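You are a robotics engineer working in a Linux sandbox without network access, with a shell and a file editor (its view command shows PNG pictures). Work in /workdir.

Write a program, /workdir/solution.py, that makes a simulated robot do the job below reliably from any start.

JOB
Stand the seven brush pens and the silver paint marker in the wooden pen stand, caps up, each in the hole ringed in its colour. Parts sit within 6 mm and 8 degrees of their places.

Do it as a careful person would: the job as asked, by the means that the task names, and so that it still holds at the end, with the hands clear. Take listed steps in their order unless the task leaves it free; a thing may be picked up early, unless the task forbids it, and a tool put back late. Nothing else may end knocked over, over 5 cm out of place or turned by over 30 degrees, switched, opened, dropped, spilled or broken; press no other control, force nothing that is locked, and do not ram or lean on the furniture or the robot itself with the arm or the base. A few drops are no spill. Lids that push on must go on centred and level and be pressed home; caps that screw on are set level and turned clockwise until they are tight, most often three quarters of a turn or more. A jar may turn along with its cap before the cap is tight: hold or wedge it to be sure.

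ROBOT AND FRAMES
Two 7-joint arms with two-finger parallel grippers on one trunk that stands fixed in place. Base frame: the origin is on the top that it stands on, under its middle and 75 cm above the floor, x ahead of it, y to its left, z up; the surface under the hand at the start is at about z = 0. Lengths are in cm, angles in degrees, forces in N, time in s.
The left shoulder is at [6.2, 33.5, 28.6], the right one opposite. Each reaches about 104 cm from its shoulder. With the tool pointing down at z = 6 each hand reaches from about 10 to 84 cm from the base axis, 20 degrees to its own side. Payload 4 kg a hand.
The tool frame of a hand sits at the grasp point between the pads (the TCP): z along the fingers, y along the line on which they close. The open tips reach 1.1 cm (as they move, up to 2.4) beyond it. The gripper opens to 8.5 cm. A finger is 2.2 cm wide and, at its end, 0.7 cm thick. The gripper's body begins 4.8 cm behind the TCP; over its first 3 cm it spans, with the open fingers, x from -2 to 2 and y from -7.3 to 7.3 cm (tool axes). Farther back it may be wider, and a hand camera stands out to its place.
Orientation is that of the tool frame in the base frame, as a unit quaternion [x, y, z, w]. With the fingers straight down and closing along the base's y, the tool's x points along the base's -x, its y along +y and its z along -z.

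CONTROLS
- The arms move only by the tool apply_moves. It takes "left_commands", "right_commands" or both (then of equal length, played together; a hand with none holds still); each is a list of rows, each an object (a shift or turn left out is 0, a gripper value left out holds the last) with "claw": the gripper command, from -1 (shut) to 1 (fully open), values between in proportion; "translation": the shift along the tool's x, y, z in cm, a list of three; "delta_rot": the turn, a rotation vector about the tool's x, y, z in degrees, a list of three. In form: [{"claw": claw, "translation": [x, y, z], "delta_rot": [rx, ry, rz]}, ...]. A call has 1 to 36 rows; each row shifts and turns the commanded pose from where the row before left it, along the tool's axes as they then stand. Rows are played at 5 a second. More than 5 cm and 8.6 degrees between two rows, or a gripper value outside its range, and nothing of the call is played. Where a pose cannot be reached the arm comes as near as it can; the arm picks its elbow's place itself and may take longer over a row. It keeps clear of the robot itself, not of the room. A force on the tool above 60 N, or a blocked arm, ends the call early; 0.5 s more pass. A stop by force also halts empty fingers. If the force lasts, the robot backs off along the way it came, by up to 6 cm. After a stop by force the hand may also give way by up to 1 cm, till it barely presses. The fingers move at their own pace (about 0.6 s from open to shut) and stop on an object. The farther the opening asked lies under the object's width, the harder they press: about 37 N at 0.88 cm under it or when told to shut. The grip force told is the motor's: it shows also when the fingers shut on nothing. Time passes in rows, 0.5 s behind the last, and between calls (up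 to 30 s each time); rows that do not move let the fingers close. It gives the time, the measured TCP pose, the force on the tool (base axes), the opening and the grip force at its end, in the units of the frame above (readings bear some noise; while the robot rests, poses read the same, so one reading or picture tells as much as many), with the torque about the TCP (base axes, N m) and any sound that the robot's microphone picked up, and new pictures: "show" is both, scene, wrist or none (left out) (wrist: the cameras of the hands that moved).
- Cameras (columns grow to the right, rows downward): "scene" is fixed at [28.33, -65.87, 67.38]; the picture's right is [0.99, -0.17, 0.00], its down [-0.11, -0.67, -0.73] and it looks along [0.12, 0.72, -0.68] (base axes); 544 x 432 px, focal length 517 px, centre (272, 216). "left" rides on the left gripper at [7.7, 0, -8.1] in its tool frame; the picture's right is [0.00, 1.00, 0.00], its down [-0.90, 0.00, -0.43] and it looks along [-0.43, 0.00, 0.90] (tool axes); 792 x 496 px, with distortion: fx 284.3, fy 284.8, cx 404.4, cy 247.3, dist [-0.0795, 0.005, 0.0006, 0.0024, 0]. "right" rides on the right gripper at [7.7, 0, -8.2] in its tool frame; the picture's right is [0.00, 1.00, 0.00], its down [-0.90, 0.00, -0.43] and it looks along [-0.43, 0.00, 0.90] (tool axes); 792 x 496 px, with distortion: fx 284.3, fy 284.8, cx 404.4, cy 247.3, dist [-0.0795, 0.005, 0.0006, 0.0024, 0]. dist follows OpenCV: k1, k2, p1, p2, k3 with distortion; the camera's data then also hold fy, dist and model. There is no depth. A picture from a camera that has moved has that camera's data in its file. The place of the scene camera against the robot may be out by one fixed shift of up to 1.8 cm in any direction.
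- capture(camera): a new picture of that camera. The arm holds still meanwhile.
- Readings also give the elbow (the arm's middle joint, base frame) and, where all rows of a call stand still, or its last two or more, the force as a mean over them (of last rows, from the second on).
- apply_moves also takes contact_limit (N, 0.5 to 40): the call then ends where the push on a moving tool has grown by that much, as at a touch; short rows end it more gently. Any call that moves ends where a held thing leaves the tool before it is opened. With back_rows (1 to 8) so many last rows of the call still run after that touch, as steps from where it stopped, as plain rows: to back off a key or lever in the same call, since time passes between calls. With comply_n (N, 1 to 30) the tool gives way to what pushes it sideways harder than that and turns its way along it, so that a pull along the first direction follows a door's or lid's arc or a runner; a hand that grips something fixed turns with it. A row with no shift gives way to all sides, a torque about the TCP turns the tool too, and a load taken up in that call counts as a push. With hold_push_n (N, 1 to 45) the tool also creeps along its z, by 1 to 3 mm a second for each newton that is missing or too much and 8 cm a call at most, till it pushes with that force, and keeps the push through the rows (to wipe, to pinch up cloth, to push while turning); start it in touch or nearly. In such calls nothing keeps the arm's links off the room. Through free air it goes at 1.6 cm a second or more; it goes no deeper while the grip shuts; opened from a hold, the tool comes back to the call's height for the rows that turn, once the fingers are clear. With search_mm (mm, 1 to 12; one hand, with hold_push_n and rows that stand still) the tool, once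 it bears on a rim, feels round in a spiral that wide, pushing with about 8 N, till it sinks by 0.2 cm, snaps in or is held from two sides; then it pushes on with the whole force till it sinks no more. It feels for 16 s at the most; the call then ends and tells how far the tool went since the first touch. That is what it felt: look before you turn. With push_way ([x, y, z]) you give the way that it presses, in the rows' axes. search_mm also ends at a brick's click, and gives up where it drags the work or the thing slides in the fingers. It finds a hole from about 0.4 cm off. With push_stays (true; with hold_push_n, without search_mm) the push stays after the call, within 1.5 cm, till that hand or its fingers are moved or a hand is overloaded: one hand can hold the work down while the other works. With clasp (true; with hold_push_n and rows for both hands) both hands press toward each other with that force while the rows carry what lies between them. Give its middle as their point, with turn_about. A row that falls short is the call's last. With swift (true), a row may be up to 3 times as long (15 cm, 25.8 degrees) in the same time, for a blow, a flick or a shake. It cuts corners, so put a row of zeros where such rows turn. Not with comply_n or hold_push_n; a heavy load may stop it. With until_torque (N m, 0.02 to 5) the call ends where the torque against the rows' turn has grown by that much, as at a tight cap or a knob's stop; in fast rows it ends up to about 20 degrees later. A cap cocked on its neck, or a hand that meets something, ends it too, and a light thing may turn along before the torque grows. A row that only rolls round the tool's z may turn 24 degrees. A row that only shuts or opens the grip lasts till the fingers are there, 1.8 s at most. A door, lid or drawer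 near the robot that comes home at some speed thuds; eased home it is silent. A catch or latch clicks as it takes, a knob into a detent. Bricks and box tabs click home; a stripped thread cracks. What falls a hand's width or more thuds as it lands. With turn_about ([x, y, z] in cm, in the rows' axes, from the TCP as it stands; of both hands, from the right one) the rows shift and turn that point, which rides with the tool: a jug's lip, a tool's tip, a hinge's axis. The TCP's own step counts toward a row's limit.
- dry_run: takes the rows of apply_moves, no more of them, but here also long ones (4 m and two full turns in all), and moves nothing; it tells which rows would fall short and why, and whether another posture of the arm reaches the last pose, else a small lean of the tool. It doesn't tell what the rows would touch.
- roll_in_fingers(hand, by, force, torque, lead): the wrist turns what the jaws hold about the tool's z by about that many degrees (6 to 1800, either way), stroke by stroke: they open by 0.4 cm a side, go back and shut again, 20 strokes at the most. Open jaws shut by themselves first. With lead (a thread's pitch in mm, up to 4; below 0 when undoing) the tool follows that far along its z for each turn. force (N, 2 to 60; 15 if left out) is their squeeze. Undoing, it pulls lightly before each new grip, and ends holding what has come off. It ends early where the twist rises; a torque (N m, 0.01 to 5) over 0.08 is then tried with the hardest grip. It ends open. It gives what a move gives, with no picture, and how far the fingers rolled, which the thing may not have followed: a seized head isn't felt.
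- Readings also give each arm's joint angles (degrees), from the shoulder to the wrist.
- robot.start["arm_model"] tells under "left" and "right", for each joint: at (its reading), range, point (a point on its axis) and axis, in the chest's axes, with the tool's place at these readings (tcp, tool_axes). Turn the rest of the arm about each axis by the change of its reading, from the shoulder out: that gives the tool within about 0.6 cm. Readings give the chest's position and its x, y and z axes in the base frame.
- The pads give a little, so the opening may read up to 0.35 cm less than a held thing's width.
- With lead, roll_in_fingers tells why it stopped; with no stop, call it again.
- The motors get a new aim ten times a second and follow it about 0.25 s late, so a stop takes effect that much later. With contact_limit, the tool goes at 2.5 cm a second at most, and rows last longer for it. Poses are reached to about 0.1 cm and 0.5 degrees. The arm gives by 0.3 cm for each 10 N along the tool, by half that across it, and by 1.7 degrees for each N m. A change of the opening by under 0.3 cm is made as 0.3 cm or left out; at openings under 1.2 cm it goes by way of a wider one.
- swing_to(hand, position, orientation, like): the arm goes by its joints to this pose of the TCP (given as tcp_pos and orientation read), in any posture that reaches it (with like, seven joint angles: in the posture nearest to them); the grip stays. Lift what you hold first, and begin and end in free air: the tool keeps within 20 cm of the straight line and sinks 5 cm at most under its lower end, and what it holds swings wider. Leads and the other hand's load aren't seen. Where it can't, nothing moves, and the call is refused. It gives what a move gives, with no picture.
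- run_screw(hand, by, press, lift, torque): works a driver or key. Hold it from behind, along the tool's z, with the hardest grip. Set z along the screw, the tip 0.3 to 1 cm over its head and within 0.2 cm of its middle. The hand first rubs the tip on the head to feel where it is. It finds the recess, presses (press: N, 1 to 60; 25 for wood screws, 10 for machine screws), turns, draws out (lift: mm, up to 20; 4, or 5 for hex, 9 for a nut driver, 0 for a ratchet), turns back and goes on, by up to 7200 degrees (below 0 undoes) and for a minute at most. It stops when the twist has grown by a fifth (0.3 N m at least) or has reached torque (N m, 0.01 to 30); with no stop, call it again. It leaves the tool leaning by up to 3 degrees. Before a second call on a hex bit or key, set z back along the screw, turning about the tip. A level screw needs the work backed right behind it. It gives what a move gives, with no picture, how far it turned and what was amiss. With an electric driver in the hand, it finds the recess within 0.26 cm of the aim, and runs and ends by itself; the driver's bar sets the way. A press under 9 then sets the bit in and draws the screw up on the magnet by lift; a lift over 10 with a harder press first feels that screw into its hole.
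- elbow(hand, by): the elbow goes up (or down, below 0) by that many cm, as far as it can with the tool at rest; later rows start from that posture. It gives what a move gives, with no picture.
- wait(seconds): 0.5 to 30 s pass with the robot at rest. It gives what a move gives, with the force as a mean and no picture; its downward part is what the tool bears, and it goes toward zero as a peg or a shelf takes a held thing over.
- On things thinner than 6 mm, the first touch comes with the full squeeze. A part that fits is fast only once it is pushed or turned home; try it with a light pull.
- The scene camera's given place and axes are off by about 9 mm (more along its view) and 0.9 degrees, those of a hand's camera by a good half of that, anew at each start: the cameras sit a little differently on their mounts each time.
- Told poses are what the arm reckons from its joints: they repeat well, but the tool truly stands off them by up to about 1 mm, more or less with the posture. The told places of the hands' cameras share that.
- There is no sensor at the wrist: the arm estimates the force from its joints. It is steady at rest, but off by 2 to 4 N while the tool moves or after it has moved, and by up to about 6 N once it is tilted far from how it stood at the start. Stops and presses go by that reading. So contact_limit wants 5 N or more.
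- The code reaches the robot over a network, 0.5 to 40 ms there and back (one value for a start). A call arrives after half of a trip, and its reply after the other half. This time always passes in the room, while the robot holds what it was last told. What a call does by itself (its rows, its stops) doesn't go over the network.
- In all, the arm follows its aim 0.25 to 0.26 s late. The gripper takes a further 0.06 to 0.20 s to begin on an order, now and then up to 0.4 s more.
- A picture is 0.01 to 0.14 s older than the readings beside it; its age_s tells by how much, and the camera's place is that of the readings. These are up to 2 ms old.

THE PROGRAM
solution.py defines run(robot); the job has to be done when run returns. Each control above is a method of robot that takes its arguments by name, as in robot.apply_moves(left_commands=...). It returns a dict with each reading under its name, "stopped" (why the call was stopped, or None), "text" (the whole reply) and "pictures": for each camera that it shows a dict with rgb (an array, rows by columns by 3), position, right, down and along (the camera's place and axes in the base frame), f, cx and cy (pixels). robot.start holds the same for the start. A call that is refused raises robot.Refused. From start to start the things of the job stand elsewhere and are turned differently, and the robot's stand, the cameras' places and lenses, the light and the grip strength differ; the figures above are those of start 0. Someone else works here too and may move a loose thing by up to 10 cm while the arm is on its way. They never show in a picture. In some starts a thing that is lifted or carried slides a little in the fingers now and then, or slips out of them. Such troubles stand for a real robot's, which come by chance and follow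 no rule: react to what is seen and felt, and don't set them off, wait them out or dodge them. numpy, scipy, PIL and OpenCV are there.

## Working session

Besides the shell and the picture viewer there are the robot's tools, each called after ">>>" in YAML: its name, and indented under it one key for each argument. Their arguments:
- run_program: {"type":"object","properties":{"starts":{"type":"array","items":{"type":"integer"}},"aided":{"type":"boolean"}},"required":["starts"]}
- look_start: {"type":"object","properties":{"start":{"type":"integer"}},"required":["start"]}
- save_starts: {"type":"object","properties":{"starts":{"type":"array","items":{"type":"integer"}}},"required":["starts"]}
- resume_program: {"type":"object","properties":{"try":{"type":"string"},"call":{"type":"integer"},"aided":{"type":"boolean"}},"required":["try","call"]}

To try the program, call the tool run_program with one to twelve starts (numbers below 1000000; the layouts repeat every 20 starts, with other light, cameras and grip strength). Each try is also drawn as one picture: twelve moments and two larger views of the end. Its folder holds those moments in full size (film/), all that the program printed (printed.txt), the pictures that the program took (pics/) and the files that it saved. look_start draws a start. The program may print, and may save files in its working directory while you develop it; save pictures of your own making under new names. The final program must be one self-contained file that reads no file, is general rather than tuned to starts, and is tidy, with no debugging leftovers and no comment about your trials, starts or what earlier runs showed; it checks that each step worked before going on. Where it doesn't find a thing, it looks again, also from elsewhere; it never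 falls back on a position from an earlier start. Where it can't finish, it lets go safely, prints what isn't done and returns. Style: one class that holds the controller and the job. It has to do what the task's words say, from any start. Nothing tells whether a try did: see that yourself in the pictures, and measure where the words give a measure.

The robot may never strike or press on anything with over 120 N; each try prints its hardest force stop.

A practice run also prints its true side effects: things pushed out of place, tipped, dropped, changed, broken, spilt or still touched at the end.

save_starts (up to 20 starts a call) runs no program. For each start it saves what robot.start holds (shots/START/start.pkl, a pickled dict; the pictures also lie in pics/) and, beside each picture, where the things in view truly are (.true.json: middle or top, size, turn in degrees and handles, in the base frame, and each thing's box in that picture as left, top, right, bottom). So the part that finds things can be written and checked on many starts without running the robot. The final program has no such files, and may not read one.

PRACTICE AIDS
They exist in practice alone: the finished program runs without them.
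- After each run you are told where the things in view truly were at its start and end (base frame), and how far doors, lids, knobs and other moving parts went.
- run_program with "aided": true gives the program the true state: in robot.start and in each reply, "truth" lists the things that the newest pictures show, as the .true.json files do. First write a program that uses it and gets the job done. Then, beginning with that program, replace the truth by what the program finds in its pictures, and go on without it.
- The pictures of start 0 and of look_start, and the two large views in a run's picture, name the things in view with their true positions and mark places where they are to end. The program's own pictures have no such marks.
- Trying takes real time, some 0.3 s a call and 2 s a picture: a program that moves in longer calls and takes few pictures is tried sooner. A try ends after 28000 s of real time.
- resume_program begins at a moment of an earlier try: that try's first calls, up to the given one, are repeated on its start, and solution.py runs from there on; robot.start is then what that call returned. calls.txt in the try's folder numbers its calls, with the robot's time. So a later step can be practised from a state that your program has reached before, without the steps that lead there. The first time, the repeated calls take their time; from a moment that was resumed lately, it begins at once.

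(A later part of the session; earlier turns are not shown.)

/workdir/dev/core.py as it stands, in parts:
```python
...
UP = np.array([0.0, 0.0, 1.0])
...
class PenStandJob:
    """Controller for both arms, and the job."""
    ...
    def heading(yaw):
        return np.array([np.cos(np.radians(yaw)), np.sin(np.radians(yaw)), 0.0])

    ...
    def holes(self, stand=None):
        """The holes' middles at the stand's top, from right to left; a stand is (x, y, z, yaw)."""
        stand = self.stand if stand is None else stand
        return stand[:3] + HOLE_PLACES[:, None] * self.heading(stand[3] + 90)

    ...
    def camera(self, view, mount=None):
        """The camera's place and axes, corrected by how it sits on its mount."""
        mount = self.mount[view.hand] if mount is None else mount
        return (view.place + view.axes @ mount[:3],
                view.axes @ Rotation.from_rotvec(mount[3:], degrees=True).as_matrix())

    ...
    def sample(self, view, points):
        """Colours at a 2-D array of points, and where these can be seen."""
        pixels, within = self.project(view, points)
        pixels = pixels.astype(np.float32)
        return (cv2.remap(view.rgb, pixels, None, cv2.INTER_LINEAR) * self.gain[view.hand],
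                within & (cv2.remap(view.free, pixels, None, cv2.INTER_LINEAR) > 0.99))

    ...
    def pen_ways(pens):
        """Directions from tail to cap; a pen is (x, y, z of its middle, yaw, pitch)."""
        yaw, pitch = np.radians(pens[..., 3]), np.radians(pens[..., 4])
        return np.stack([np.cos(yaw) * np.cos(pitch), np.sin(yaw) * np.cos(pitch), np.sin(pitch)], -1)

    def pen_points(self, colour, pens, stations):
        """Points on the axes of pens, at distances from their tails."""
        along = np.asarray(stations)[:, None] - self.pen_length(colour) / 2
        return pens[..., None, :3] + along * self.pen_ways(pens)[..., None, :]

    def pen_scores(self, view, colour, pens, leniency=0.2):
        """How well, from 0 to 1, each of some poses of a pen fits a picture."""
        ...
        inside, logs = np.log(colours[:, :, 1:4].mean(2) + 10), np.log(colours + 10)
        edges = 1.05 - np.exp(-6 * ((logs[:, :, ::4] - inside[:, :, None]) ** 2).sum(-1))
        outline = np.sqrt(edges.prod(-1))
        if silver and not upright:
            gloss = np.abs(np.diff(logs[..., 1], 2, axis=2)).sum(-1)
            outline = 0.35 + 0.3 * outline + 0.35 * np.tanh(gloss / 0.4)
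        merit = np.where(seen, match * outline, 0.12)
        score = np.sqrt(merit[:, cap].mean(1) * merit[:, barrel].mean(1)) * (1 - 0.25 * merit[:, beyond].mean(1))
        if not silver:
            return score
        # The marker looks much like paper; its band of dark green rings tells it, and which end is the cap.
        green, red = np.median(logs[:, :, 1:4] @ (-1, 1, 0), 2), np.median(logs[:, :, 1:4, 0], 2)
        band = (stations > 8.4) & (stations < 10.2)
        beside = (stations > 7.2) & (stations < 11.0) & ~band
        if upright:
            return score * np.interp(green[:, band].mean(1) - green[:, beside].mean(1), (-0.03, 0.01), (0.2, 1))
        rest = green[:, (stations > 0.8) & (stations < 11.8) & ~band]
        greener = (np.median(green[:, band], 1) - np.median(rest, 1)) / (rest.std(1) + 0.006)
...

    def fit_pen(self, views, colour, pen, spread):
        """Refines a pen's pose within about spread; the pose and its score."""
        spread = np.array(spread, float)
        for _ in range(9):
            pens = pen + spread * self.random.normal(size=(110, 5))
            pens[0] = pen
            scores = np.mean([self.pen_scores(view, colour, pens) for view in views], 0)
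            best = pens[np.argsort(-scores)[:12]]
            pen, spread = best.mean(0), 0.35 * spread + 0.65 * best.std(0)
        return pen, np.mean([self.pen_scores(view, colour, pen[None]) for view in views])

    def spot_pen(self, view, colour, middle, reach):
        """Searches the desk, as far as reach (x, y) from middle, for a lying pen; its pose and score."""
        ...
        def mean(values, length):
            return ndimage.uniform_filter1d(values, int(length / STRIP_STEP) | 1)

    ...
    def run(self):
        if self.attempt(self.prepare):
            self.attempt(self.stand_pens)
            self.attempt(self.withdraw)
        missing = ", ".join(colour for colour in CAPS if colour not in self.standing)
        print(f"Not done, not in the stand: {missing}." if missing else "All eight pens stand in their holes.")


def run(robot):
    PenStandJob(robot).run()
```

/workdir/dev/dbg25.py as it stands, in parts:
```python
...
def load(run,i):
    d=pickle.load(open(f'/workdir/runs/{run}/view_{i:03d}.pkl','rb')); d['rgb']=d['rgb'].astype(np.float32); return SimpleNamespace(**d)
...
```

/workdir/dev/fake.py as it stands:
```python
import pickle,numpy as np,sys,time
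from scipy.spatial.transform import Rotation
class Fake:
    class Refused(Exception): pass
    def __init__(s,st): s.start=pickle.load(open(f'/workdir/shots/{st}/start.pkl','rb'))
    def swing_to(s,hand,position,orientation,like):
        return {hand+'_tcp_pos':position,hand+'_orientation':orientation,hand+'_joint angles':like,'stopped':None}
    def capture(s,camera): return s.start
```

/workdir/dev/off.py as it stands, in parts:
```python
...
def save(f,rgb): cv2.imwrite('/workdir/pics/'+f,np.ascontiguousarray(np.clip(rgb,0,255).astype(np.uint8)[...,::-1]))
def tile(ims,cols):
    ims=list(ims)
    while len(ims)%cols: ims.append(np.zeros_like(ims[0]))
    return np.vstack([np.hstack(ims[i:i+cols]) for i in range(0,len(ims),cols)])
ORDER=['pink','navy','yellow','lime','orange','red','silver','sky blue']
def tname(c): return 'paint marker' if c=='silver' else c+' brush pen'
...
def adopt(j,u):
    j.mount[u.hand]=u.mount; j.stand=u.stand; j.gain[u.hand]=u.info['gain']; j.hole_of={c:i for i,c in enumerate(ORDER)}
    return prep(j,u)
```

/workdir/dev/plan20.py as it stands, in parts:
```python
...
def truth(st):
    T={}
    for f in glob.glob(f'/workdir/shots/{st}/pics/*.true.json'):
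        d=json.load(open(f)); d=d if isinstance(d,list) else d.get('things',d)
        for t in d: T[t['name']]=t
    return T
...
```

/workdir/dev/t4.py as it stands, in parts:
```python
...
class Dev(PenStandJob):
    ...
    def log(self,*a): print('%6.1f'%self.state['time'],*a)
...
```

```bash
cd /workdir/dev; export OMP_NUM_THREADS=1 OPENBLAS_NUM_THREADS=1; cat > evc.py <<'E'
from off import *
from core import *
j=PenStandJob(fake.Fake(0)); D=pickle.load(open('/tmp/sv.pkl','rb'))
def get(d):
    u=SimpleNamespace(**pickle.load(open(d.f,'rb'))); return adopt(j,u)
if sys.argv[1]=='up':
    R={}
    for d in D:
        if d.tag=='inspect':
            v=get(d); t=v.truth.get('paint marker')
            if not t and d.c!='silver': continue
            seated=np.array([*j.holes()[6,:2],7.3,j.stand[3]+90,90])
            if not j.sample(v,j.pen_points('silver',seated,np.arange(5,13.5))[None])[1].all(): continue
            aimed=abs((j.camera(v)[0]-seated[:3])[1])<13
            k='empty' if not t or 80<t['tilt']<100 else 'up' if t['tilt']<20 else 'down'
            R.setdefault((k,aimed),[]).append((round(float(j.fit_pen([v],'silver',seated,(0,.25,0,0,2.5))[1]),2),d.run[-3:],d.i))
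    for k,v in R.items(): print(k,len(v),np.percentile([x[0] for x in v],[0,10,50,100]),sorted(v)[:5] if k[0]=='up' else '')
else:
    S={}; bad=[]
    for d in D:
        if d.tag=='survey' and d.i in(10,11) and d.run[:3] in('013','015'):
            v=get(d); place,axes=j.camera(v); ray=v.tool[1]@(-.26,0,.966); mid=(place-ray*place[2]/ray[2])[:2]
            for c in ORDER:
                t=v.truth.get(tname(c))
                if c=='silver' or not t: continue
                tp=np.array([*t['centre'][:2],.58,t['yaw']+90,0]); tp[:3]+=.5*j.heading(tp[3])
                if not j.sample(v,j.pen_points(c,tp,np.arange(14.))[None])[1].all(): continue
                pen,sc=j.spot_pen(v,c,mid,(26,46))
                if pen is None or np.linalg.norm(pen[:2]-tp[:2])>1 or abs((pen[3]-tp[3]+180)%360-180)>4: bad.append((d.run[-3:],d.i,c,round(float(sc),2),round(np.linalg.norm(place-tp[:3]))))
                else: S.setdefault(c,[]).append(sc)
    print({c:(len(v),np.percentile(v,[0,50]).round(2).tolist()) for c,v in S.items()},bad)
E
(python evc.py up & python evc.py col; wait)
```

```text
('up', np.True_) 100 [0.46 0.49 0.55 0.67] [(0.46, '304', 43), (0.46, '413', 27), (0.47, '104', 17), (0.47, '104', 26), (0.47, '306', 36)]
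('up', np.False_) 57 [0.39 0.46 0.52 0.62] [(0.39, '304', 36), (0.42, '316', 26), (0.43, '304', 42), (0.44, '104', 39), (0.45, '100', 23)]
('empty', np.False_) 27 [0.   0.03 0.05 0.28] 
('empty', np.True_) 32 [0.   0.   0.04 0.09] 
('down', np.True_) 2 [0.33 0.34 0.39 0.45] 
{'navy': (25, [0.51, 0.69]), 'yellow': (27, [0.54, 0.79]), 'lime': (32, [0.71, 0.79]), 'orange': (28, [0.66, 0.77]), 'red': (31, [0.66, 0.74]), 'sky blue': (31, [0.71, 0.8]), 'pink': (29, [0.64, 0.78])} [('106', 11, 'navy', 0.18, 51), ('306', 11, 'navy', 0.21, 51)]
```

```bash
cd /workdir; for r in 400 401 413; do echo == $r; awk '/PEN/{c=$3} c!="silver"' runs/016_start$r/log.txt | grep -E "DROP|Trouble|measure_pen|round|again|gauge.*q 0.[0-6]|short by \[.* [4-9]\.[0-9]+ *\]" | sed -E 's/ +/ /g; s/moved \[[^]]*\] //; s/stopped in.*//' | awk '!(/measure_pen/ && n++%2)' | cut -c1-135 | head -42; done
```

```text
== 400
 175.6 DROP lift at [32.15 16.42 8.77]
Trouble: let go on purpose.
 193.0 find again sky blue
 202.9 measure_pen v 31 sky blue score 0.85 err [ 0.05 -0.04 -0.02] truth ([29.3, 15.7, 0.6], 140.0, 90)
 303.8 DROP mid at [29.02 -3.98 13.68]
Trouble: let go on purpose.
 320.8 find again navy
 328.1 measure_pen v 44 navy score 0.62 err [ 0.23 0.16 -0.82] truth ([33.1, -2.4, 1.4], 2.0, 82)
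 441.3 DROP hover at [42.85 -2.51 14.68]
 447.3 stop short by [-0.05 -0.05 6.25] F [-0.6, 1.9, 0.9] w 1.22 
 450.7 stop short by [-0.02 -0.03 4.25] F [-1.0, 0.0, 0.0] w 1.22 
 496.8 DROP mid at [ 28.24 -11.71 23.84]
Trouble: let go on purpose.
 506.5 find again yellow
 518.3 measure_pen v 62 yellow score 0.79 err [ 0.05 0.06 -0.02] truth ([31.6, -13.4, 0.6], 184.0, 89)
== 401
 130.2 DROP lift at [ 42.6 -23.03 8.71]
Trouble: let go on purpose.
 149.3 find again navy
 158.9 measure_pen v 21 navy score 0.72 err [ 0.05 0.07 -0.02] truth ([42.2, -25.3, 0.6], 201.0, 90)
 340.1 DROP mid at [ 34.95 -14.23 14.39]
Trouble: let go on purpose.
 358.7 find again pink
 367.7 measure_pen v 47 pink score 0.77 err [ 0.05 0.03 -0.02] truth ([33.7, -14.8, 0.6], 23.0, 90)
 474.3 DROP hover at [48.11 8.08 14.71]
 480.6 stop short by [0.07 0.04 6.57] F [-1.6, 1.5, 1.6] w 1.4 
 484.0 stop short by [-0.05 0.08 4.91] F [-3.3, 1.2, 1.4] w 1.4 
 484.9 gauge v 57 q 0.25 tail shift [-0.01 0. -1.22] tilt 0.0 err [-0.32 0.14 3.09] 2
 488.0 stop short by [ 0.06 -0.04 4.92] F [-1.8, 1.5, 1.3] w 1.4 
 488.9 gauge v 58 q 0.26 tail shift [-0. -0. -1.3] tilt 0.0 err [-0.06 0.01 2.96] 4
 491.9 stop short by [0.01 0. 4.92] F [-1.1, 0.6, 1.5] w 1.4 
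 492.8 gauge v 59 q 0.25 tail shift [-0. 0. -1.2] tilt 0.0 err [-0.31 0.12 3.14] 2
 495.7 stop short by [-0. -0.04 4.94] F [-1.6, -0.2, 1.8] w 1.4 
 496.6 gauge v 60 q 0.25 tail shift [-0.01 -0. -1.32] tilt 0.0 err [-0.24 0.24 2.96] 3
 499.6 stop short by [0.05 0.11 4.94] F [-2.5, 2.4, 0.9] w 1.4 
 500.5 gauge v 61 q 0.25 tail shift [-0.01 0.03 -1.25] tilt 0.1 err [-0.29 0.01 3.11] 3
 503.7 stop short by [-0.01 0.09 4.9 ] F [-1.5, 1.5, 1.2] w 1.4 
Trouble: the red pen slipped out of the fingers.
 541.7 DROP mid at [35.87 1.99 13.74]
Trouble: let go on purpose.
 557.9 find again orange
 565.7 measure_pen v 70 orange score 0.77 err [-0.1 -0.02 -0.02] truth ([41.7, 2.9, 0.6], -83.0, 90)
Trouble: the lime pen isn't where it was.
 611.3 find again lime
 616.4 measure_pen v 76 lime score 0.74 err [-0.09 -0.1 -0.02] truth ([38.3, 3.1, 0.6], 75.0, 89)
== 413
 69.2 bring round sky blue
Trouble: the sky blue pen is out of reach.
 217.3 DROP mid at [27.22 0.49 14.8 ]
Trouble: let go on purpose.
 231.2 find again lime
 240.0 measure_pen v 31 lime score 0.60 err [-0.29 -0.07 -1.12] truth ([27.3, 3.7, 1.7], 109.0, 96)
 323.7 bring round sky blue
 431.4 DROP hover at [42.77 -4.48 14.68]
 437.5 stop short by [-0.06 -0.05 6.42] F [1.7, -1.4, 0.0] w 1.29 
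 440.6 stop short by [-0.04 0. 4.95] F [-0.5, 0.6, 1.1] w 1.22 
 441.6 gauge v 45 q 0.27 tail shift [ 0.01 0. -0.03] tilt 0.0 err [-0.41 -0.1 4.29] 3
 444.5 stop short by [0.01 0.02 4.92] F [-0.4, -0.3, 0.7] w 1.22 
 445.4 gauge v 46 q 0.26 tail shift [ 0.04 0.01 -0. ] tilt -0.1 err [-0.12 -0. 4.39] 5
 448.2 stop short by [-0. -0.03 4.92] F [-0.2, 0.8, 2.1] w 1.22 
 449.1 gauge v 47 q 0.26 tail shift [ 0.01 0. -0.02] tilt 0.0 err [-0.42 -0.1 4.35] 2
 451.7 stop short by [-0.03 -0.16 4.95] F [0.5, -0.1, -1.4] w 1.22 
 452.6 gauge v 48 q 0.26 tail shift [0.04 0.01 0.05] tilt -0.1 err [-0.35 -0.05 4.37] 3
 455.5 stop short by [0. 0.09 4.92] F [1.1, 0.6, 4.4] w 1.22 
 456.4 gauge v 49 q 0.26 tail shift [0. 0. 0.] tilt 0.0 err [-0.32 -0.14 4.32] 3
 459.3 stop short by [-0.04 -0.12 4.91] F [-0.5, -2.4, 1.7] w 1.22 
 460.2 gauge v 50 q 0.23 tail shift [ 0.02 0.01 -0.02] tilt -0.1 err [-0.07 -0. 4.28] 6
 463.0 stop short by [ 0.03 -0.05 4.94] F [1.4, 1.0, 1.7] w 1.22 
 463.9 gauge v 51 q 0.28 tail shift [ 0.01 0. -0.02] tilt 0.0 err [-0.49 -0.14 4.38] 1
 467.0 stop short by [-0.03 -0.08 4.92] F [-0.8, -1.4, -2.1] w 1.29 
 467.9 gauge v 52 q 0.24 tail shift [0. 0. 0.] tilt 0.0 err [-0.2 0.03 4.31] 5
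 470.7 stop short by [-0.11 0.04 4.93] F [0.3, 0.2, 1.7] w 1.29 
 471.6 gauge v 53 q 0.26 tail shift [ 0.01 0. -0.02] tilt 0.0 err [-0.2 -0.15 4.29] 5
 474.5 stop short by [ 0.12 -0.04 4.94] F [0.8, -2.7, 1.8] w 1.29 
 475.4 gauge v 54 q 0.27 tail shift [0. 0. 0.] tilt 0.0 err [-0.44 0.01 4.38] 3
 478.3 stop short by [0.04 0.04 4.96] F [0.7, -0.4, 0.7] w 1.22 
 479.2 gauge v 55 q 0.27 tail shift [0. 0. 0.] tilt 0.0 err [-0.47 -0.2 4.38] 2
 482.1 stop short by [-0.2 -0.17 5.02] F [-4.0, -1.2, -1.3] w 1.22 
 483.1 gauge v 56 q 0.24 tail shift [ 0. -0. -0.02] tilt 0.0 err [-0.01 0.02 4.32] 7
 486.1 stop short by [ 0.03 -0.13 4.96] F [1.6, -0.3, 0.8] w 1.22 
Trouble: the navy pen doesn't go into its hole.
 498.9 stop short by [-0.03 -0.05 0.79] F [0.4, -0.1, 4.4] w 1.22 
 517.9 DROP mid at [25.47 17.49 13.76]
Trouble: let go on purpose.
 530.8 find again red
 541.0 measure_pen v 63 red score 0.76 err [ 0.01 -0.06 -0.02] truth ([25.6, 19.2, 0.6], -6.0, 90)
 576.9 find again navy
 591.6 measure_pen v 68 navy score 0.72 err [-0. 0.05 -0.02] truth ([24.7, -11.8, 0.6], 25.0, 90)
```

```bash
cd /workdir/dev; export OMP_NUM_THREADS=1 OPENBLAS_NUM_THREADS=1; cat > evu.py <<'E'
from off import *
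from core import *
j=PenStandJob(fake.Fake(0)); D=pickle.load(open('/tmp/sv.pkl','rb'))
def get(d):
    u=SimpleNamespace(**pickle.load(open(d.f,'rb'))); return adopt(j,u)
R={}; ims=[]
for d in D:
    if d.tag=='inspect' and d.kind in('up','down'):
        v=get(d)
        seated=np.array([*j.holes()[6,:2],7.3,j.stand[3]+90,90])
        pen,sc=j.fit_pen([v],'silver',seated,(0,.25,0,0,2.5))
        s=j.pen_scores(v,'silver',pen+np.outer([0,1.5,2.5],[*j.pen_ways(pen),0,0]))
        R.setdefault(d.kind,[]).append((round(float(s[2]/s[0]),2),round(float(s[1]/s[0]),2),round(float(sc),2),d.run[-3:],d.i))
for k,v in R.items(): print(k,len(v),np.percentile([x[:2] for x in v],[0,10,50,90,100],axis=0).T,sorted(v)[-5:])
E
python - <<'E'
s=open('core.py').read()
a=s.index("        if not silver:\n            return score"); b=s.index("    def fit_pen(")
s=s[:a]+'''        if upright or not silver:
            return score
        # The marker looks much like paper; its band of dark green rings tells it, and which end is the cap.
        green, red = np.median(logs[:, :, 1:4] @ (-1, 1, 0), 2), np.median(logs[:, :, 1:4, 0], 2)
        band = (stations > 8.4) & (stations < 10.2)
        rest = green[:, (stations > 0.8) & (stations < 11.8) & ~band]
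        greener = (np.median(green[:, band], 1) - np.median(rest, 1)) / (rest.std(1) + 0.006)
        darker = red[:, (stations > 7.2) & (stations < 11.0) & ~band].mean(1) - red[:, band].mean(1)
        banded = np.interp(greener, (0.7, 2.2, 5), (0, 0.92, 1)) * np.interp(darker, (0, 0.1), (0.3, 1))
        return score * (leniency + (1 - leniency) * banded)

'''+s[b:]
open('core.py','w').write(s)
E
python evu.py; python - <<'E'
from dbg25 import *
ims=[]
for run,i in (('016_start400',72),('016_start400',73),('015_start304',43),('016_start413',27),('015_start316',26),('013_start104',17),('015_start319',15),('015_start317',14)):
    u=load(run,i); v=adopt(j,u); h=j.holes()[6]
    P=np.array([h[0]-.3,h[1],0])+np.arange(19,2,-.04)[:,None,None]*UP+np.arange(3,-3,-.04)[None,:,None]*np.array([0,1,0])
    ims.append(j.sample(v,P)[0])
save('sv.png',tile(ims,8))
E
```

```text
up 157 [[0.88 0.92 1.03 1.15 1.38]
 [0.94 0.98 1.05 1.15 1.34]] [(1.21, 1.15, 0.51, 't13', 47), (1.23, 1.18, 0.52, '413', 79), (1.26, 1.23, 0.5, '103', 36), (1.28, 1.2, 0.47, 'rt8', 39), (1.38, 1.34, 0.42, '316', 26)]
down 2 [[1.05 1.05 1.06 1.07 1.07]
 [1.04 1.05 1.08 1.11 1.12]] [(1.05, 1.04, 0.54, '400', 72), (1.07, 1.12, 0.47, '400', 73)]
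```

View /workdir/pics/sv.png

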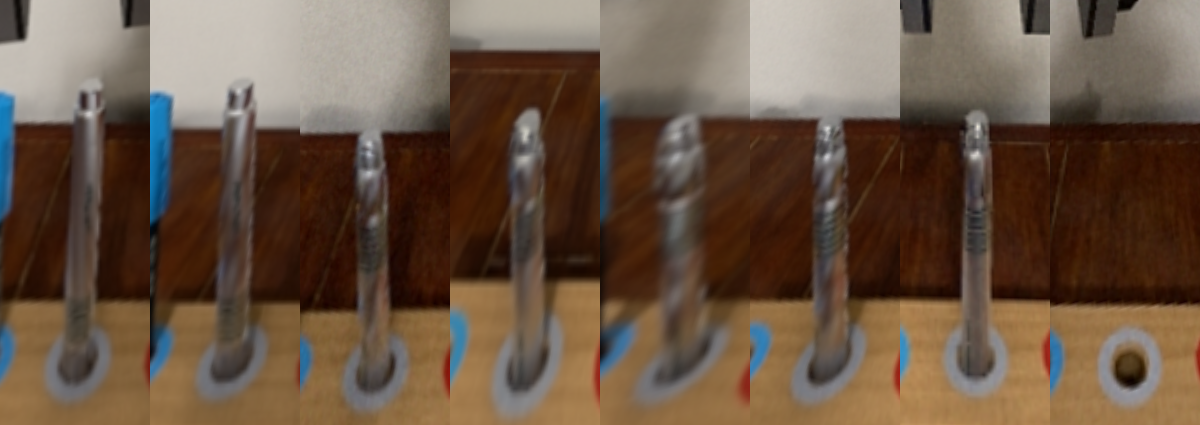

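```bash
cd /workdir/dev; export OMP_NUM_THREADS=1 OPENBLAS_NUM_THREADS=1; cat > evu.py <<'E'
from off import *
from core import *
j=PenStandJob(fake.Fake(0)); D=pickle.load(open('/tmp/sv.pkl','rb'))
def get(d):
    u=SimpleNamespace(**pickle.load(open(d.f,'rb'))); return adopt(j,u)
R={}; ims=[]
for d in D:
    if d.tag=='inspect' and d.kind in('up','down'):
        v=get(d)
        seated=np.array([*j.holes()[6,:2],7.3,j.stand[3]+90,90])
        pen,sc=j.fit_pen([v],'silver',seated,(0,.25,0,0,2.5))
        pts=j.pen_points('silver',pen,np.linspace((9,6.5),(10.4,7.9),12).T.ravel()).reshape(2,12,3)
        P=(pts[:,:,None]+np.linspace(-.25,.25,5)[:,None]*j.heading(j.stand[3]+90)).reshape(2,-1,3)
        C=np.log(np.median(j.sample(v,P)[0],1)+10); x=C[0]-C[1]
        R.setdefault((d.kind,bool(abs((j.camera(v)[0]-seated[:3])[1])<13)),[]).append((round(float(x[1]-x[0]),3),round(float(x[0]),2),d.run[-3:],d.i))
for k,v in R.items(): print(k,len(v),np.percentile([x[:2] for x in v],[0,2,10,50,90,100],axis=0).T*100,sorted(v)[:5])
E
python evu.py
```

```text
('up', True) 100 [[ -2.1   -1.4    2.39   6.95  13.15  19.4 ]
 [-37.   -29.12 -27.   -15.     1.1    9.  ]] [(-0.021, -0.19, '101', 39), (-0.015, -0.12, 'rt8', 21), (-0.014, -0.11, 'rt8', 40), (-0.007, -0.2, 'rt8', 20), (-0.004, -0.27, '101', 20)]
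('up', False) 57 [[-15.1   -4.98   7.58  13.4   18.26  27.8 ]
 [-23.   -21.   -17.    -7.     2.4   24.  ]] [(-0.151, 0.1, '304', 42), (-0.061, 0.24, '304', 36), (0.032, -0.13, '315', 38), (0.039, 0.0, '319', 37), (0.065, -0.15, 't13', 39)]
('down', True) 2 [[  2.9    3.     3.41   5.45   7.49   8.  ]
 [-15.   -14.84 -14.2  -11.    -7.8   -7.  ]] [(0.029, -0.15, '400', 72), (0.08, -0.07, '400', 73)]
```

```bash
cd /workdir; ls; wc -l dev/core.py; cat dev/core.py | sed -n 1,420p
```

```text
dev
mont.py
pics
runs
shots
solution.py
start0
1028 dev/core.py
"""Stands the seven brush pens and the paint marker, caps up, in their holes of the pen stand."""
from itertools import product
from types import SimpleNamespace

import cv2
import numpy as np
from scipy import ndimage
from scipy.optimize import least_squares, linear_sum_assignment
from scipy.spatial.transform import Rotation

HANDS = ("left", "right")
UP = np.array([0.0, 0.0, 1.0])
HOLE_PITCH = 4.0
HOLE_PLACES = (np.arange(8) - 3.5) * HOLE_PITCH
STAND_TOP = 4.2
RING_RADIUS = 1.3
PEN_HEIGHT = 15.2
TRAVEL_WIDTH = 2.2
PEN_RADIUS = 0.58
STRIP_STEP = 0.02
PICK_WIDTH = 1.8
LIFT = 6.0
HOVER = 2.3
TRIES = 8
PARKING = {"left": (20, 29, 42), "right": (17, -44, 42)}
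# Where to look for a lost pen: ahead and to the left of the stand's middle.
SEARCH_POINTS = ((-11, 0), (-11, -24), (-11, 24), (5, -12), (5, 12), (-26, -14), (-26, 14), (-9, -46), (-9, 46))
ENTRY_YAWS = np.arange(-30, 31, 15)
# Where to try the tail next, ahead and to the left of the hole's reckoned middle, when it meets the rim.
PECKS = ((0, 0), (0, 0), (0.25, 0), (-0.25, 0), (0, 0.25), (0, -0.25), (0.5, 0), (-0.5, 0),
         *product((0.3, -0.3), repeat=2), (0.75, 0), (-0.75, 0))

# Colours as they look once the camera is balanced on the stand's wood.
WOOD = (168, 127, 78)
BARREL = (21, 28, 34)
CAPS = {"pink": (230, 58, 102), "navy": (14, 22, 85), "yellow": (175, 145, 7), "lime": (95, 168, 6),
        "orange": (215, 62, 17), "red": (160, 10, 9), "silver": (135, 137, 138), "sky blue": (28, 145, 210)}

# Balls (x, y, z, radius) in the tool frame that cover the hand; the first four are the fingers.
HAND_BALLS = np.array(
    [(0, y, 1.2, 1.3) for y in (-1.3, 1.3)] + [(0, y, -0.7, 1.5) for y in (-1.5, 1.5)]
    + [(0, side * y, z, 1.7) for side in (-1, 1) for y, z in ((3.1, -3), (4.2, -5), (5.2, -7))]
    + [(0, 0, -3.6, 2.6), (0, 0, -7, 3.2), (0, 0, -11.5, 4.2), (0, 0, -15.5, 4.2), (0, 0, -20, 4.3),
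       (0, 0, -25, 4.8), (-4.2, 0, -9.4, 2.3), (-4.2, 0, -11.2, 2.3), (8.3, 0, -10.2, 2.4)]
    + [(5.8, y, -15.6, 3.0) for y in (-2.6, 0, 2.6)])
# Boxes (low corner, high corner) to keep out of: the robot's mast, in the base frame, and the desk's
# furnishings, in the stand's frame (x away from the robot, y along the stand to the left).
MAST_BOXES = np.array([[(-8, -5, 0), (11.5, 5, 14)], [(-25, -3, 0), (6, 3, 120)]], float)
DESK_BOXES = np.array([
    [(-2.3, -16.5, 0), (2.3, 16.5, STAND_TOP)],  # the stand
    [(4, -36, 0), (20, 0, 3.5)],  # paint dishes
    [(1, 21.5, 0), (20, 60, 10)],  # pen pot
    [(-5, 35, 0), (20, 70, 7)],  # timer
    [(2, -90, 0), (20, -35, 22)],  # glass and bottle
    [(-24, 45, 28), (20, 90, 47)],  # lamp
    [(17, -200, 0), (60, 200, 200)],  # wall
], float)


class PenStandJob:
    """Controller for both arms, and the job."""

    class Trouble(Exception):
        """A step didn't work as planned."""

    def __init__(self, robot):
        self.robot = robot
        self.state = dict(robot.start)
        self.arms = {hand: self.arm_model(hand) for hand in HANDS}
        self.mount = {hand: np.zeros(6) for hand in HANDS}
        self.gain = {hand: np.ones(3, np.float32) for hand in HANDS}
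        self.rest = {hand: self.joints(hand) for hand in HANDS}
        self.active = None
        self.stand = None
        self.stand_views = []
        self.hole_of = {}
        self.standing = set()
        self.barred = set()
        self.pens = {}
        self.doubtful = set()
        self.refound = set()
        self.free_spots = []
        self.load = None
        self.random = np.random.default_rng(0)

    # ------------------------------------------------------------------ geometry

    @staticmethod
    def heading(yaw):
        return np.array([np.cos(np.radians(yaw)), np.sin(np.radians(yaw)), 0.0])

    @staticmethod
    def tool_axes(yaw, lean):
        """Fingers down with the camera behind them as seen along yaw; lean > 0 points them backward."""
        return Rotation.from_euler("ZY", [yaw, lean + 180], degrees=True).as_matrix()

    def holes(self, stand=None):
        """The holes' middles at the stand's top, from right to left; a stand is (x, y, z, yaw)."""
        stand = self.stand if stand is None else stand
        return stand[:3] + HOLE_PLACES[:, None] * self.heading(stand[3] + 90)

    # ------------------------------------------------------------------ kinematics and clearance

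    def arm_model(self, hand):
        """The arm's joint axes and tool in the base frame, with all joints at zero."""
        model = self.state["arm_model"][hand]
        chest, origin = np.array(self.state["chest axes"]), np.array(self.state["chest position"])
        axes = np.array(model["axis"]) @ chest
        arm = SimpleNamespace(
            points=np.array(model["point"]) @ chest + origin,
            axes=axes / np.linalg.norm(axes, axis=1, keepdims=True),
            tcp=np.array(model["tcp"]) @ chest + origin,
            tool=Rotation.from_matrix((np.array(model["tool_axes"]) @ chest).T).as_matrix(),
            limits=np.array(model["range"]))
        arm.tcp, arm.tool, arm.points, arm.axes = (
            part[0] for part in self.forward(arm, -np.array(model["at"])))
        return arm

    @staticmethod
    def forward(arm, joints):
        """Tool places, tool axes, joint points and joint axes for rows of joint angles."""
        joints = np.radians(np.atleast_2d(joints))
        turn, shift = np.tile(np.eye(3), (len(joints), 1, 1)), np.zeros((len(joints), 3))
        points, axes = [], []
        for angles, point, axis in zip(joints.T, arm.points, arm.axes):
            points.append(turn @ point + shift)
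            axes.append(turn @ axis)
            turn = turn @ Rotation.from_rotvec(angles[:, None] * axis).as_matrix()
            shift = points[-1] - turn @ point
        return turn @ arm.tcp + shift, turn @ arm.tool, np.stack(points, 1), np.stack(axes, 1)

    def inverse(self, arm, places, axes, swivels, flips):
        """Elbow-up joint angles for rows of tool poses, third joints and wrist branches, and which are good."""
        shoulder, elbow, wrist = arm.points[[1, 3, 5]]
        goal = places + axes @ (arm.tool.T @ (wrist - arm.tcp))
        upper, fore = np.linalg.norm(elbow - shoulder), np.linalg.norm(wrist - elbow)
        x, y, z = (goal - shoulder).T
        span = np.clip(np.sqrt(x * x + y * y + z * z), upper - fore + 1, upper + fore - 0.1)
        joints = np.zeros((len(goal), 7))
        joints[:, 0] = np.arctan2(y, x) * np.sign(arm.axes[0, 2])
        joints[:, 1] = np.arctan2(np.hypot(x, y), z) - np.arccos(
            (upper ** 2 + span ** 2 - fore ** 2) / (2 * upper * span))
        joints[:, 3] = np.pi - np.arccos((upper ** 2 + fore ** 2 - span ** 2) / (2 * upper * fore))
        joints = np.degrees(joints)
        joints[:, 2] = swivels
        free = [0, 1, 3]
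        for _ in range(10):
            _, tool, points, spins = self.forward(arm, joints)
            miss = goal - points[:, 5]
            slope = np.cross(spins[:, free], points[:, 5:6] - points[:, free])
            step = np.linalg.solve(slope @ slope.swapaxes(1, 2) + np.eye(3), slope @ miss[..., None])
            joints[:, free] += np.degrees(step[..., 0]).clip(-20, 20)
        rest = Rotation.from_matrix(arm.tool @ tool.swapaxes(1, 2) @ axes @ arm.tool.T)
        angles = rest.as_euler("ZYZ", degrees=True)
        angles = np.where(flips[:, None], angles * (1, -1, 1) + (180, 0, 180), angles)
        joints[:, 4:] = angles * np.sign([arm.axes[4, 2], arm.axes[5, 1], arm.axes[6, 2]])
        joints = (joints + 180) % 360 - 180
        within = np.all((joints > arm.limits[:, 0] + 6) & (joints < arm.limits[:, 1] - 6), axis=1)
        return joints, within & (np.linalg.norm(miss, axis=1) < 0.05)

    def arm_balls(self, hand, joints, load=None):
        """Middles and radii of balls that cover the hand, its load and the arm, for rows of joint angles."""
        place, axes, points, _ = self.forward(self.arms[hand], joints)
        balls = HAND_BALLS if load is None else np.vstack([HAND_BALLS, load])
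        middles = [place[:, None] + balls[:, :3] @ axes.swapaxes(1, 2)]
        radii = [balls[:, 3]]
        for start, end, sizes in ((5, 3, [6.8, 5.5, 5, 5, 5.5]), (3, 1, [8, 6, 6, 6, 6, 7])):
            share = np.arange(len(sizes))[:, None] / len(sizes)
            middles.append(points[:, [start]] + share * (points[:, [end]] - points[:, [start]]))
            radii.append(sizes)
        return np.concatenate(middles, 1), np.concatenate(radii)

    @staticmethod
    def box_distance(points, boxes):
        outside = np.maximum(boxes[:, 0] - points[..., None, :], points[..., None, :] - boxes[:, 1])
        return (np.linalg.norm(outside.clip(0), axis=-1) + outside.max(-1).clip(None, 0)).min(-1)

    def clearance(self, hand, joints, load=None, fingers=True):
        """Least room in cm between the arm and all else, for rows of joint angles."""
        middles, radii = self.arm_balls(hand, joints, load)
        if not fingers:
            middles, radii = middles[:, 4:], radii[4:]
        room = np.minimum(middles[..., 2] - 1.3, self.box_distance(middles, MAST_BOXES) - 1)
        if self.stand is not None:
            frame = np.array([self.heading(self.stand[3]), self.heading(self.stand[3] + 90), UP])
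            pens = [[(-0.7, HOLE_PLACES[i] - 0.7, 0), (0.7, HOLE_PLACES[i] + 0.7, PEN_HEIGHT)]
                    for i in map(self.hole_of.get, self.barred)]
            boxes = np.concatenate([DESK_BOXES, np.reshape(pens, (-1, 2, 3))])
            room = np.minimum(room, self.box_distance((middles - self.stand[:3] * (1, 1, 0)) @ frame.T, boxes))
        other = HANDS[1 - HANDS.index(hand)]
        others, other_radii = self.arm_balls(other, self.rest[other])
        apart = np.sqrt(np.abs((middles ** 2).sum(-1)[..., None] + (others[0] ** 2).sum(-1)
                               - 2 * middles @ others[0].T))
        room = np.minimum(room, (apart - other_radii).min(-1) - 2)
        for name, count in ((other, None), (hand, -7)):
            column = self.arms[name].points[0]
            box = np.array([[(*(column[:2] - 5), 0), (*(column[:2] + 5), 33)]])
            room[:, :count] = np.minimum(room[:, :count], self.box_distance(middles[:, :count], box) - 2)
        return (room - radii).min(1)

    def postures(self, hand, strokes, load=None, margin=1.0, fingers=True):
        """Clear postures for strokes (equally long lists of poses): joint angles, which stroke, strain."""
        which, swivels, flips = np.array(list(product(range(len(strokes)), range(-45, 46, 15), (0, 1)))).T
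        stages, good = [], True
        for poses in zip(*strokes):
            places, axes = (np.array(part, float)[which] for part in zip(*poses))
            joints, reached = self.inverse(self.arms[hand], places, axes, swivels, flips > 0)
            good = good & reached & (self.clearance(hand, joints, load, fingers) > margin)
            stages.append(joints)
        joints = np.stack(stages, 1)
        good &= np.ptp(joints, axis=1).max(1) < 45
        size = np.abs(joints[good])
        near_limit = (size - (150, 90, 60, 122, 140, 92, 140)).clip(0) @ (3, 5, 3, 10, 5, 5, 5)
        near_line = ((12, 25, 25) - size[..., [1, 3, 5]]).clip(0) @ (3, 8, 6)
        return joints[good], which[good], (near_limit + near_line + 0.6 * size[..., 2]).max(1)

    @staticmethod
    def effort(start, end):
        step = np.abs(end - start)
        return 0.5 * step.max(-1) + 0.2 * step.sum(-1)

    def shortfall(self, hand, ways, load):
        """How much room each way, a chain of postures, lacks where it is tightest."""
        share = np.linspace(0, 1, 18)[:, None]
        paths = (ways[:, :-1, None] + share * np.diff(ways, axis=1)[:, :, None]).reshape(len(ways), -1, 7)
        room = self.clearance(hand, paths.reshape(-1, 7), load).reshape(len(ways), -1)
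        need = 2.5
        for end in (0, -1):
            away = np.abs(paths - paths[:, [end]]).max(-1)
            need = np.minimum(need, room[:, [end]] - 0.3 + 0.06 * away)
        return (need - room).max(1).clip(0)

    def route(self, hand, goal, load=None):
        """A chain of postures that leads clear of all things to goal; empty if none is found."""
        start, limits = self.joints(hand), self.arms[hand].limits
        if not self.shortfall(hand, np.array([[start, goal]]), load)[0]:
            return [goal]
        for stops, spread in product((1, 2, 3), (15, 40)):
            middle = np.linspace(start, goal, stops + 2)
            spread = np.pad(np.full((stops, 7), float(spread)), ((1, 1), (0, 0)))
            for turn in range(8):
                ways = middle + spread * self.random.normal(size=(60, *middle.shape))
                ways[:, 1:-1] = ways[:, 1:-1].clip(limits[:, 0] + 8, limits[:, 1] - 8)
                lack = self.shortfall(hand, ways, load)
                order = np.argsort(self.effort(ways[:, :-1], ways[:, 1:]).sum(1) + 60 * lack + 40 * (lack > 0))
                if turn >= 2 and not lack[order[0]]:
                    return list(ways[order[0], 1:])
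                middle, spread = ways[order[:8]].mean(0), 0.3 * spread + 0.8 * ways[order[:8]].std(0)
        return []

    # ------------------------------------------------------------------ motion

    def pose(self, hand):
        return (np.array(self.state[f"{hand}_tcp_pos"], float),
                Rotation.from_quat(self.state[f"{hand}_orientation"]).as_matrix())

    def joints(self, hand):
        return np.array(self.state[f"{hand}_joint angles"], float)

    def swing(self, hand, goal, load=None):
        """Takes the arm by its joints to a posture; a leg that is refused is made in halves."""
        for _ in range(3):
            ahead = self.route(hand, goal, load)
            while ahead:
                place, axes, _, _ = self.forward(self.arms[hand], ahead[0])
                try:
                    self.state.update(self.robot.swing_to(
                        hand=hand, position=place[0].tolist(), like=ahead[0].tolist(),
                        orientation=Rotation.from_matrix(axes[0]).as_quat().tolist()))
                except self.robot.Refused:
                    if np.abs(ahead[0] - self.joints(hand)).max() < 8 or len(ahead) > 8:
                        break
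                    ahead.insert(0, (ahead[0] + self.joints(hand)) / 2)
                    continue
                if self.state["stopped"]:
                    raise self.Trouble(f"the {hand} arm was stopped: {self.state['stopped']}")
                ahead.pop(0)
                if not ahead:
                    return
        raise self.Trouble(f"no clear way for the {hand} arm")

    def swing_to_any(self, hand, poses, load=None, margin=2.0):
        """Takes the tool to the handiest of some poses."""
        joints, _, strain = self.postures(hand, [[pose] for pose in poses], load, margin)
        if not len(joints):
            raise self.Trouble(f"no clear posture for the {hand} arm")
        joints = joints[:, 0]
        self.swing(hand, joints[np.argmin(strain + self.effort(self.joints(hand), joints))], load)

    def move(self, hand, place, axes=None, step=2.5, **options):
        """Takes the tool in a straight line to a pose; tells whether it was stopped on the way."""
        start, start_axes = self.pose(hand)
        turn = Rotation.from_matrix(start_axes.T @ (start_axes if axes is None else axes)).as_rotvec()
        count = int(np.clip(np.ceil(max(np.linalg.norm(place - start) / step,
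                                        np.degrees(np.linalg.norm(turn)) / 5)), 1, 36))
        rows = [{"translation": Rotation.from_rotvec(-turn * i / count).apply(
                     start_axes.T @ (place - start) / count).tolist(),
                 "delta_rot": (np.degrees(turn) / count).tolist()} for i in range(count)]
        self.state.update(self.robot.apply_moves(**{f"{hand}_commands": rows}, **options))
        return bool(self.state["stopped"])

    def grip(self, hand, width):
        """Drives the fingers to an opening in cm and tells the opening that they reach."""
        self.state.update(self.robot.apply_moves(**{f"{hand}_commands": [{"claw": width / 4.26 - 1}]}))
        return self.state[f"{hand}_width"]

    def park(self, hand):
        """Takes an arm high up to its own side."""
        self.swing_to_any(hand, [(PARKING[hand], self.tool_axes(yaw, 0)) for yaw in range(-90, 91, 45)])
        self.rest[hand] = self.joints(hand)

    def use(self, hand):
        """Makes way for an arm: only one is out at a time."""
        if self.active not in (None, hand):
            self.park(self.active)
        self.active = hand

    # ------------------------------------------------------------------ pictures

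    def view_of(self, hand, picture):
        """A hand camera's picture with its lens, its told pose and the part that the hand doesn't hide."""
        view = SimpleNamespace(
            hand=hand, rgb=np.asarray(picture["rgb"], np.float32), tool=self.pose(hand),
            place=np.array(picture["position"], float),
            axes=np.array([picture["right"], picture["down"], picture["along"]], float).T,
            focus=np.array([picture["f"], picture.get("fy", picture["f"])]),
            middle=np.array([picture["cx"], picture["cy"]]),
            dist=np.array(picture.get("dist", np.zeros(5)), float))
        half = self.state[f"{hand}_width"] / 2
        body = [(1.6, half + 1.5, 2.9), (2.2, half + 3.6, -1.5), (2.2, 7.8, -6.3), (-2, 7.8, -6.3)]
        slit = [(2.0, half - 0.1, 3.3), (-1.1, half - 0.1, 2.4), (-1.5, half - 0.1, -2.6)]
        view.free = np.ones(view.rgb.shape[:2], np.float32)
        for outline, value in ((body, 0), (slit, int(half > 0.3))):
            corners = np.array([(x, side * y, z) for x, y, z in outline for side in (-1, 1)])
            pixels = self.project(view, view.tool[0] + corners @ view.tool[1].T)[0]
            cv2.fillConvexPoly(view.free, cv2.convexHull(pixels.astype(np.int32)), value)
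        return view

    def look(self, hand):
        return self.view_of(hand, self.robot.capture(camera=hand)["pictures"][hand])

    def look_at(self, target, distance, leans):
        """A picture of target from above, by the hand in use if it can, else by the other."""
        hands = sorted(HANDS, key=lambda hand: np.linalg.norm(self.arms[hand].points[0, :2] - target[:2])
                       - 15 * (hand == self.active))
        for yaws, hand in product(((-15, 0, 15), (-90, -65, -40, 40, 65, 90)), hands):
            poses = [self.aimed_pose(target, distance, yaw, lean) for yaw in yaws for lean in leans]
            if len(self.postures(hand, [[pose] for pose in poses], margin=2.0)[0]):
                self.use(hand)
                self.swing_to_any(hand, poses)
                return self.look(hand)
        return None

    def camera(self, view, mount=None):
        """The camera's place and axes, corrected by how it sits on its mount."""
        mount = self.mount[view.hand] if mount is None else mount
        return (view.place + view.axes @ mount[:3],
                view.axes @ Rotation.from_rotvec(mount[3:], degrees=True).as_matrix())

    def project(self, view, points, mount=None):
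        """Pixels of points, and whether these lie within the lens's field."""
        place, axes = self.camera(view, mount)
        local = (points - place) @ axes
        x, y = np.moveaxis(local[..., :2] / local[..., 2:].clip(0.1), -1, 0).clip(-2, 2)
        k1, k2, p1, p2, k3 = view.dist
        r2 = x * x + y * y
        gain = 1 + r2 * (k1 + r2 * (k2 + r2 * k3))
        bent = np.stack([x * gain + 2 * p1 * x * y + p2 * (r2 + 2 * x * x),
                         y * gain + p1 * (r2 + 2 * y * y) + 2 * p2 * x * y], -1)
        return bent * view.focus + view.middle, (r2 < 3.9) & (local[..., 2] > 0.1)

    def sample(self, view, points):
        """Colours at a 2-D array of points, and where these can be seen."""
        pixels, within = self.project(view, points)
        pixels = pixels.astype(np.float32)
        return (cv2.remap(view.rgb, pixels, None, cv2.INTER_LINEAR) * self.gain[view.hand],
                within & (cv2.remap(view.free, pixels, None, cv2.INTER_LINEAR) > 0.99))

    @staticmethod
    def grid(xs, ys, z):
        return np.stack([*np.meshgrid(xs, ys, indexing="ij"), np.full((len(xs), len(ys)), z)], -1)

    # ------------------------------------------------------------------ the stand

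    def hole_map(self, view, points):
        """How much each point of a 1 mm grid is a dark spot with light wood all round."""
        colours, seen = self.sample(view, points)
        light = cv2.GaussianBlur(colours.mean(-1) * seen, (0, 0), 2).astype(np.float32)
        shifts = [np.round(17.5 * self.heading(yaw)[:2]).astype(int) for yaw in range(0, 360, 45)]
        around = np.min([np.roll(light, shift, (0, 1)) for shift in shifts], 0)
        return seen * (around - light) / (around + light + 20)

    def spot_stand(self, view):
        """The row of eight holes as (score, stand); the score is 0 without one."""
        points = self.grid(np.arange(15, 75, 0.1), np.arange(-55, 55, 0.1), STAND_TOP)
        hole = self.hole_map(view, points)
        peaks = np.argwhere((hole == ndimage.maximum_filter(hole, 15)) & (hole > 0.2))
        hole = ndimage.maximum_filter(hole, 5)
        best = (0.0, None)
        for first, last in product(peaks, peaks):
            if last[1] > first[1] and abs(0.1 * np.linalg.norm(last - first) - 7 * HOLE_PITCH) < 2:
                score = np.sort(hole[tuple(np.linspace(first, last, 8).round().astype(int).T)])[:5].mean()
                if score > best[0]:
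                    right, left = points[tuple(first)], points[tuple(last)]
                    yaw = np.degrees(np.arctan2(right[0] - left[0], left[1] - right[1]))
                    best = (score, np.append((right + left) / 2, yaw))
        return best

    def ring_middle(self, view, guess):
        """Fits a circle to the outer edge of the ring near guess; its middle, or None."""
        ways = np.array([self.heading(yaw) for yaw in range(0, 360, 8)])
        radii = np.arange(0.85, 1.8, 0.025)
        middle = guess.copy()
        for reach in (0.35, 0.25, 0.2):
            colours, seen = self.sample(view, middle + ways[:, None] * radii[:, None])
            seen = seen.all(1)
            if seen.sum() < 25:
                return None
            ring, wood = (np.median(colours[seen][:, np.abs(radii - r) < 0.06], (0, 1)) for r in (1.03, 1.65))
            if np.linalg.norm(ring - wood) < 12:
```

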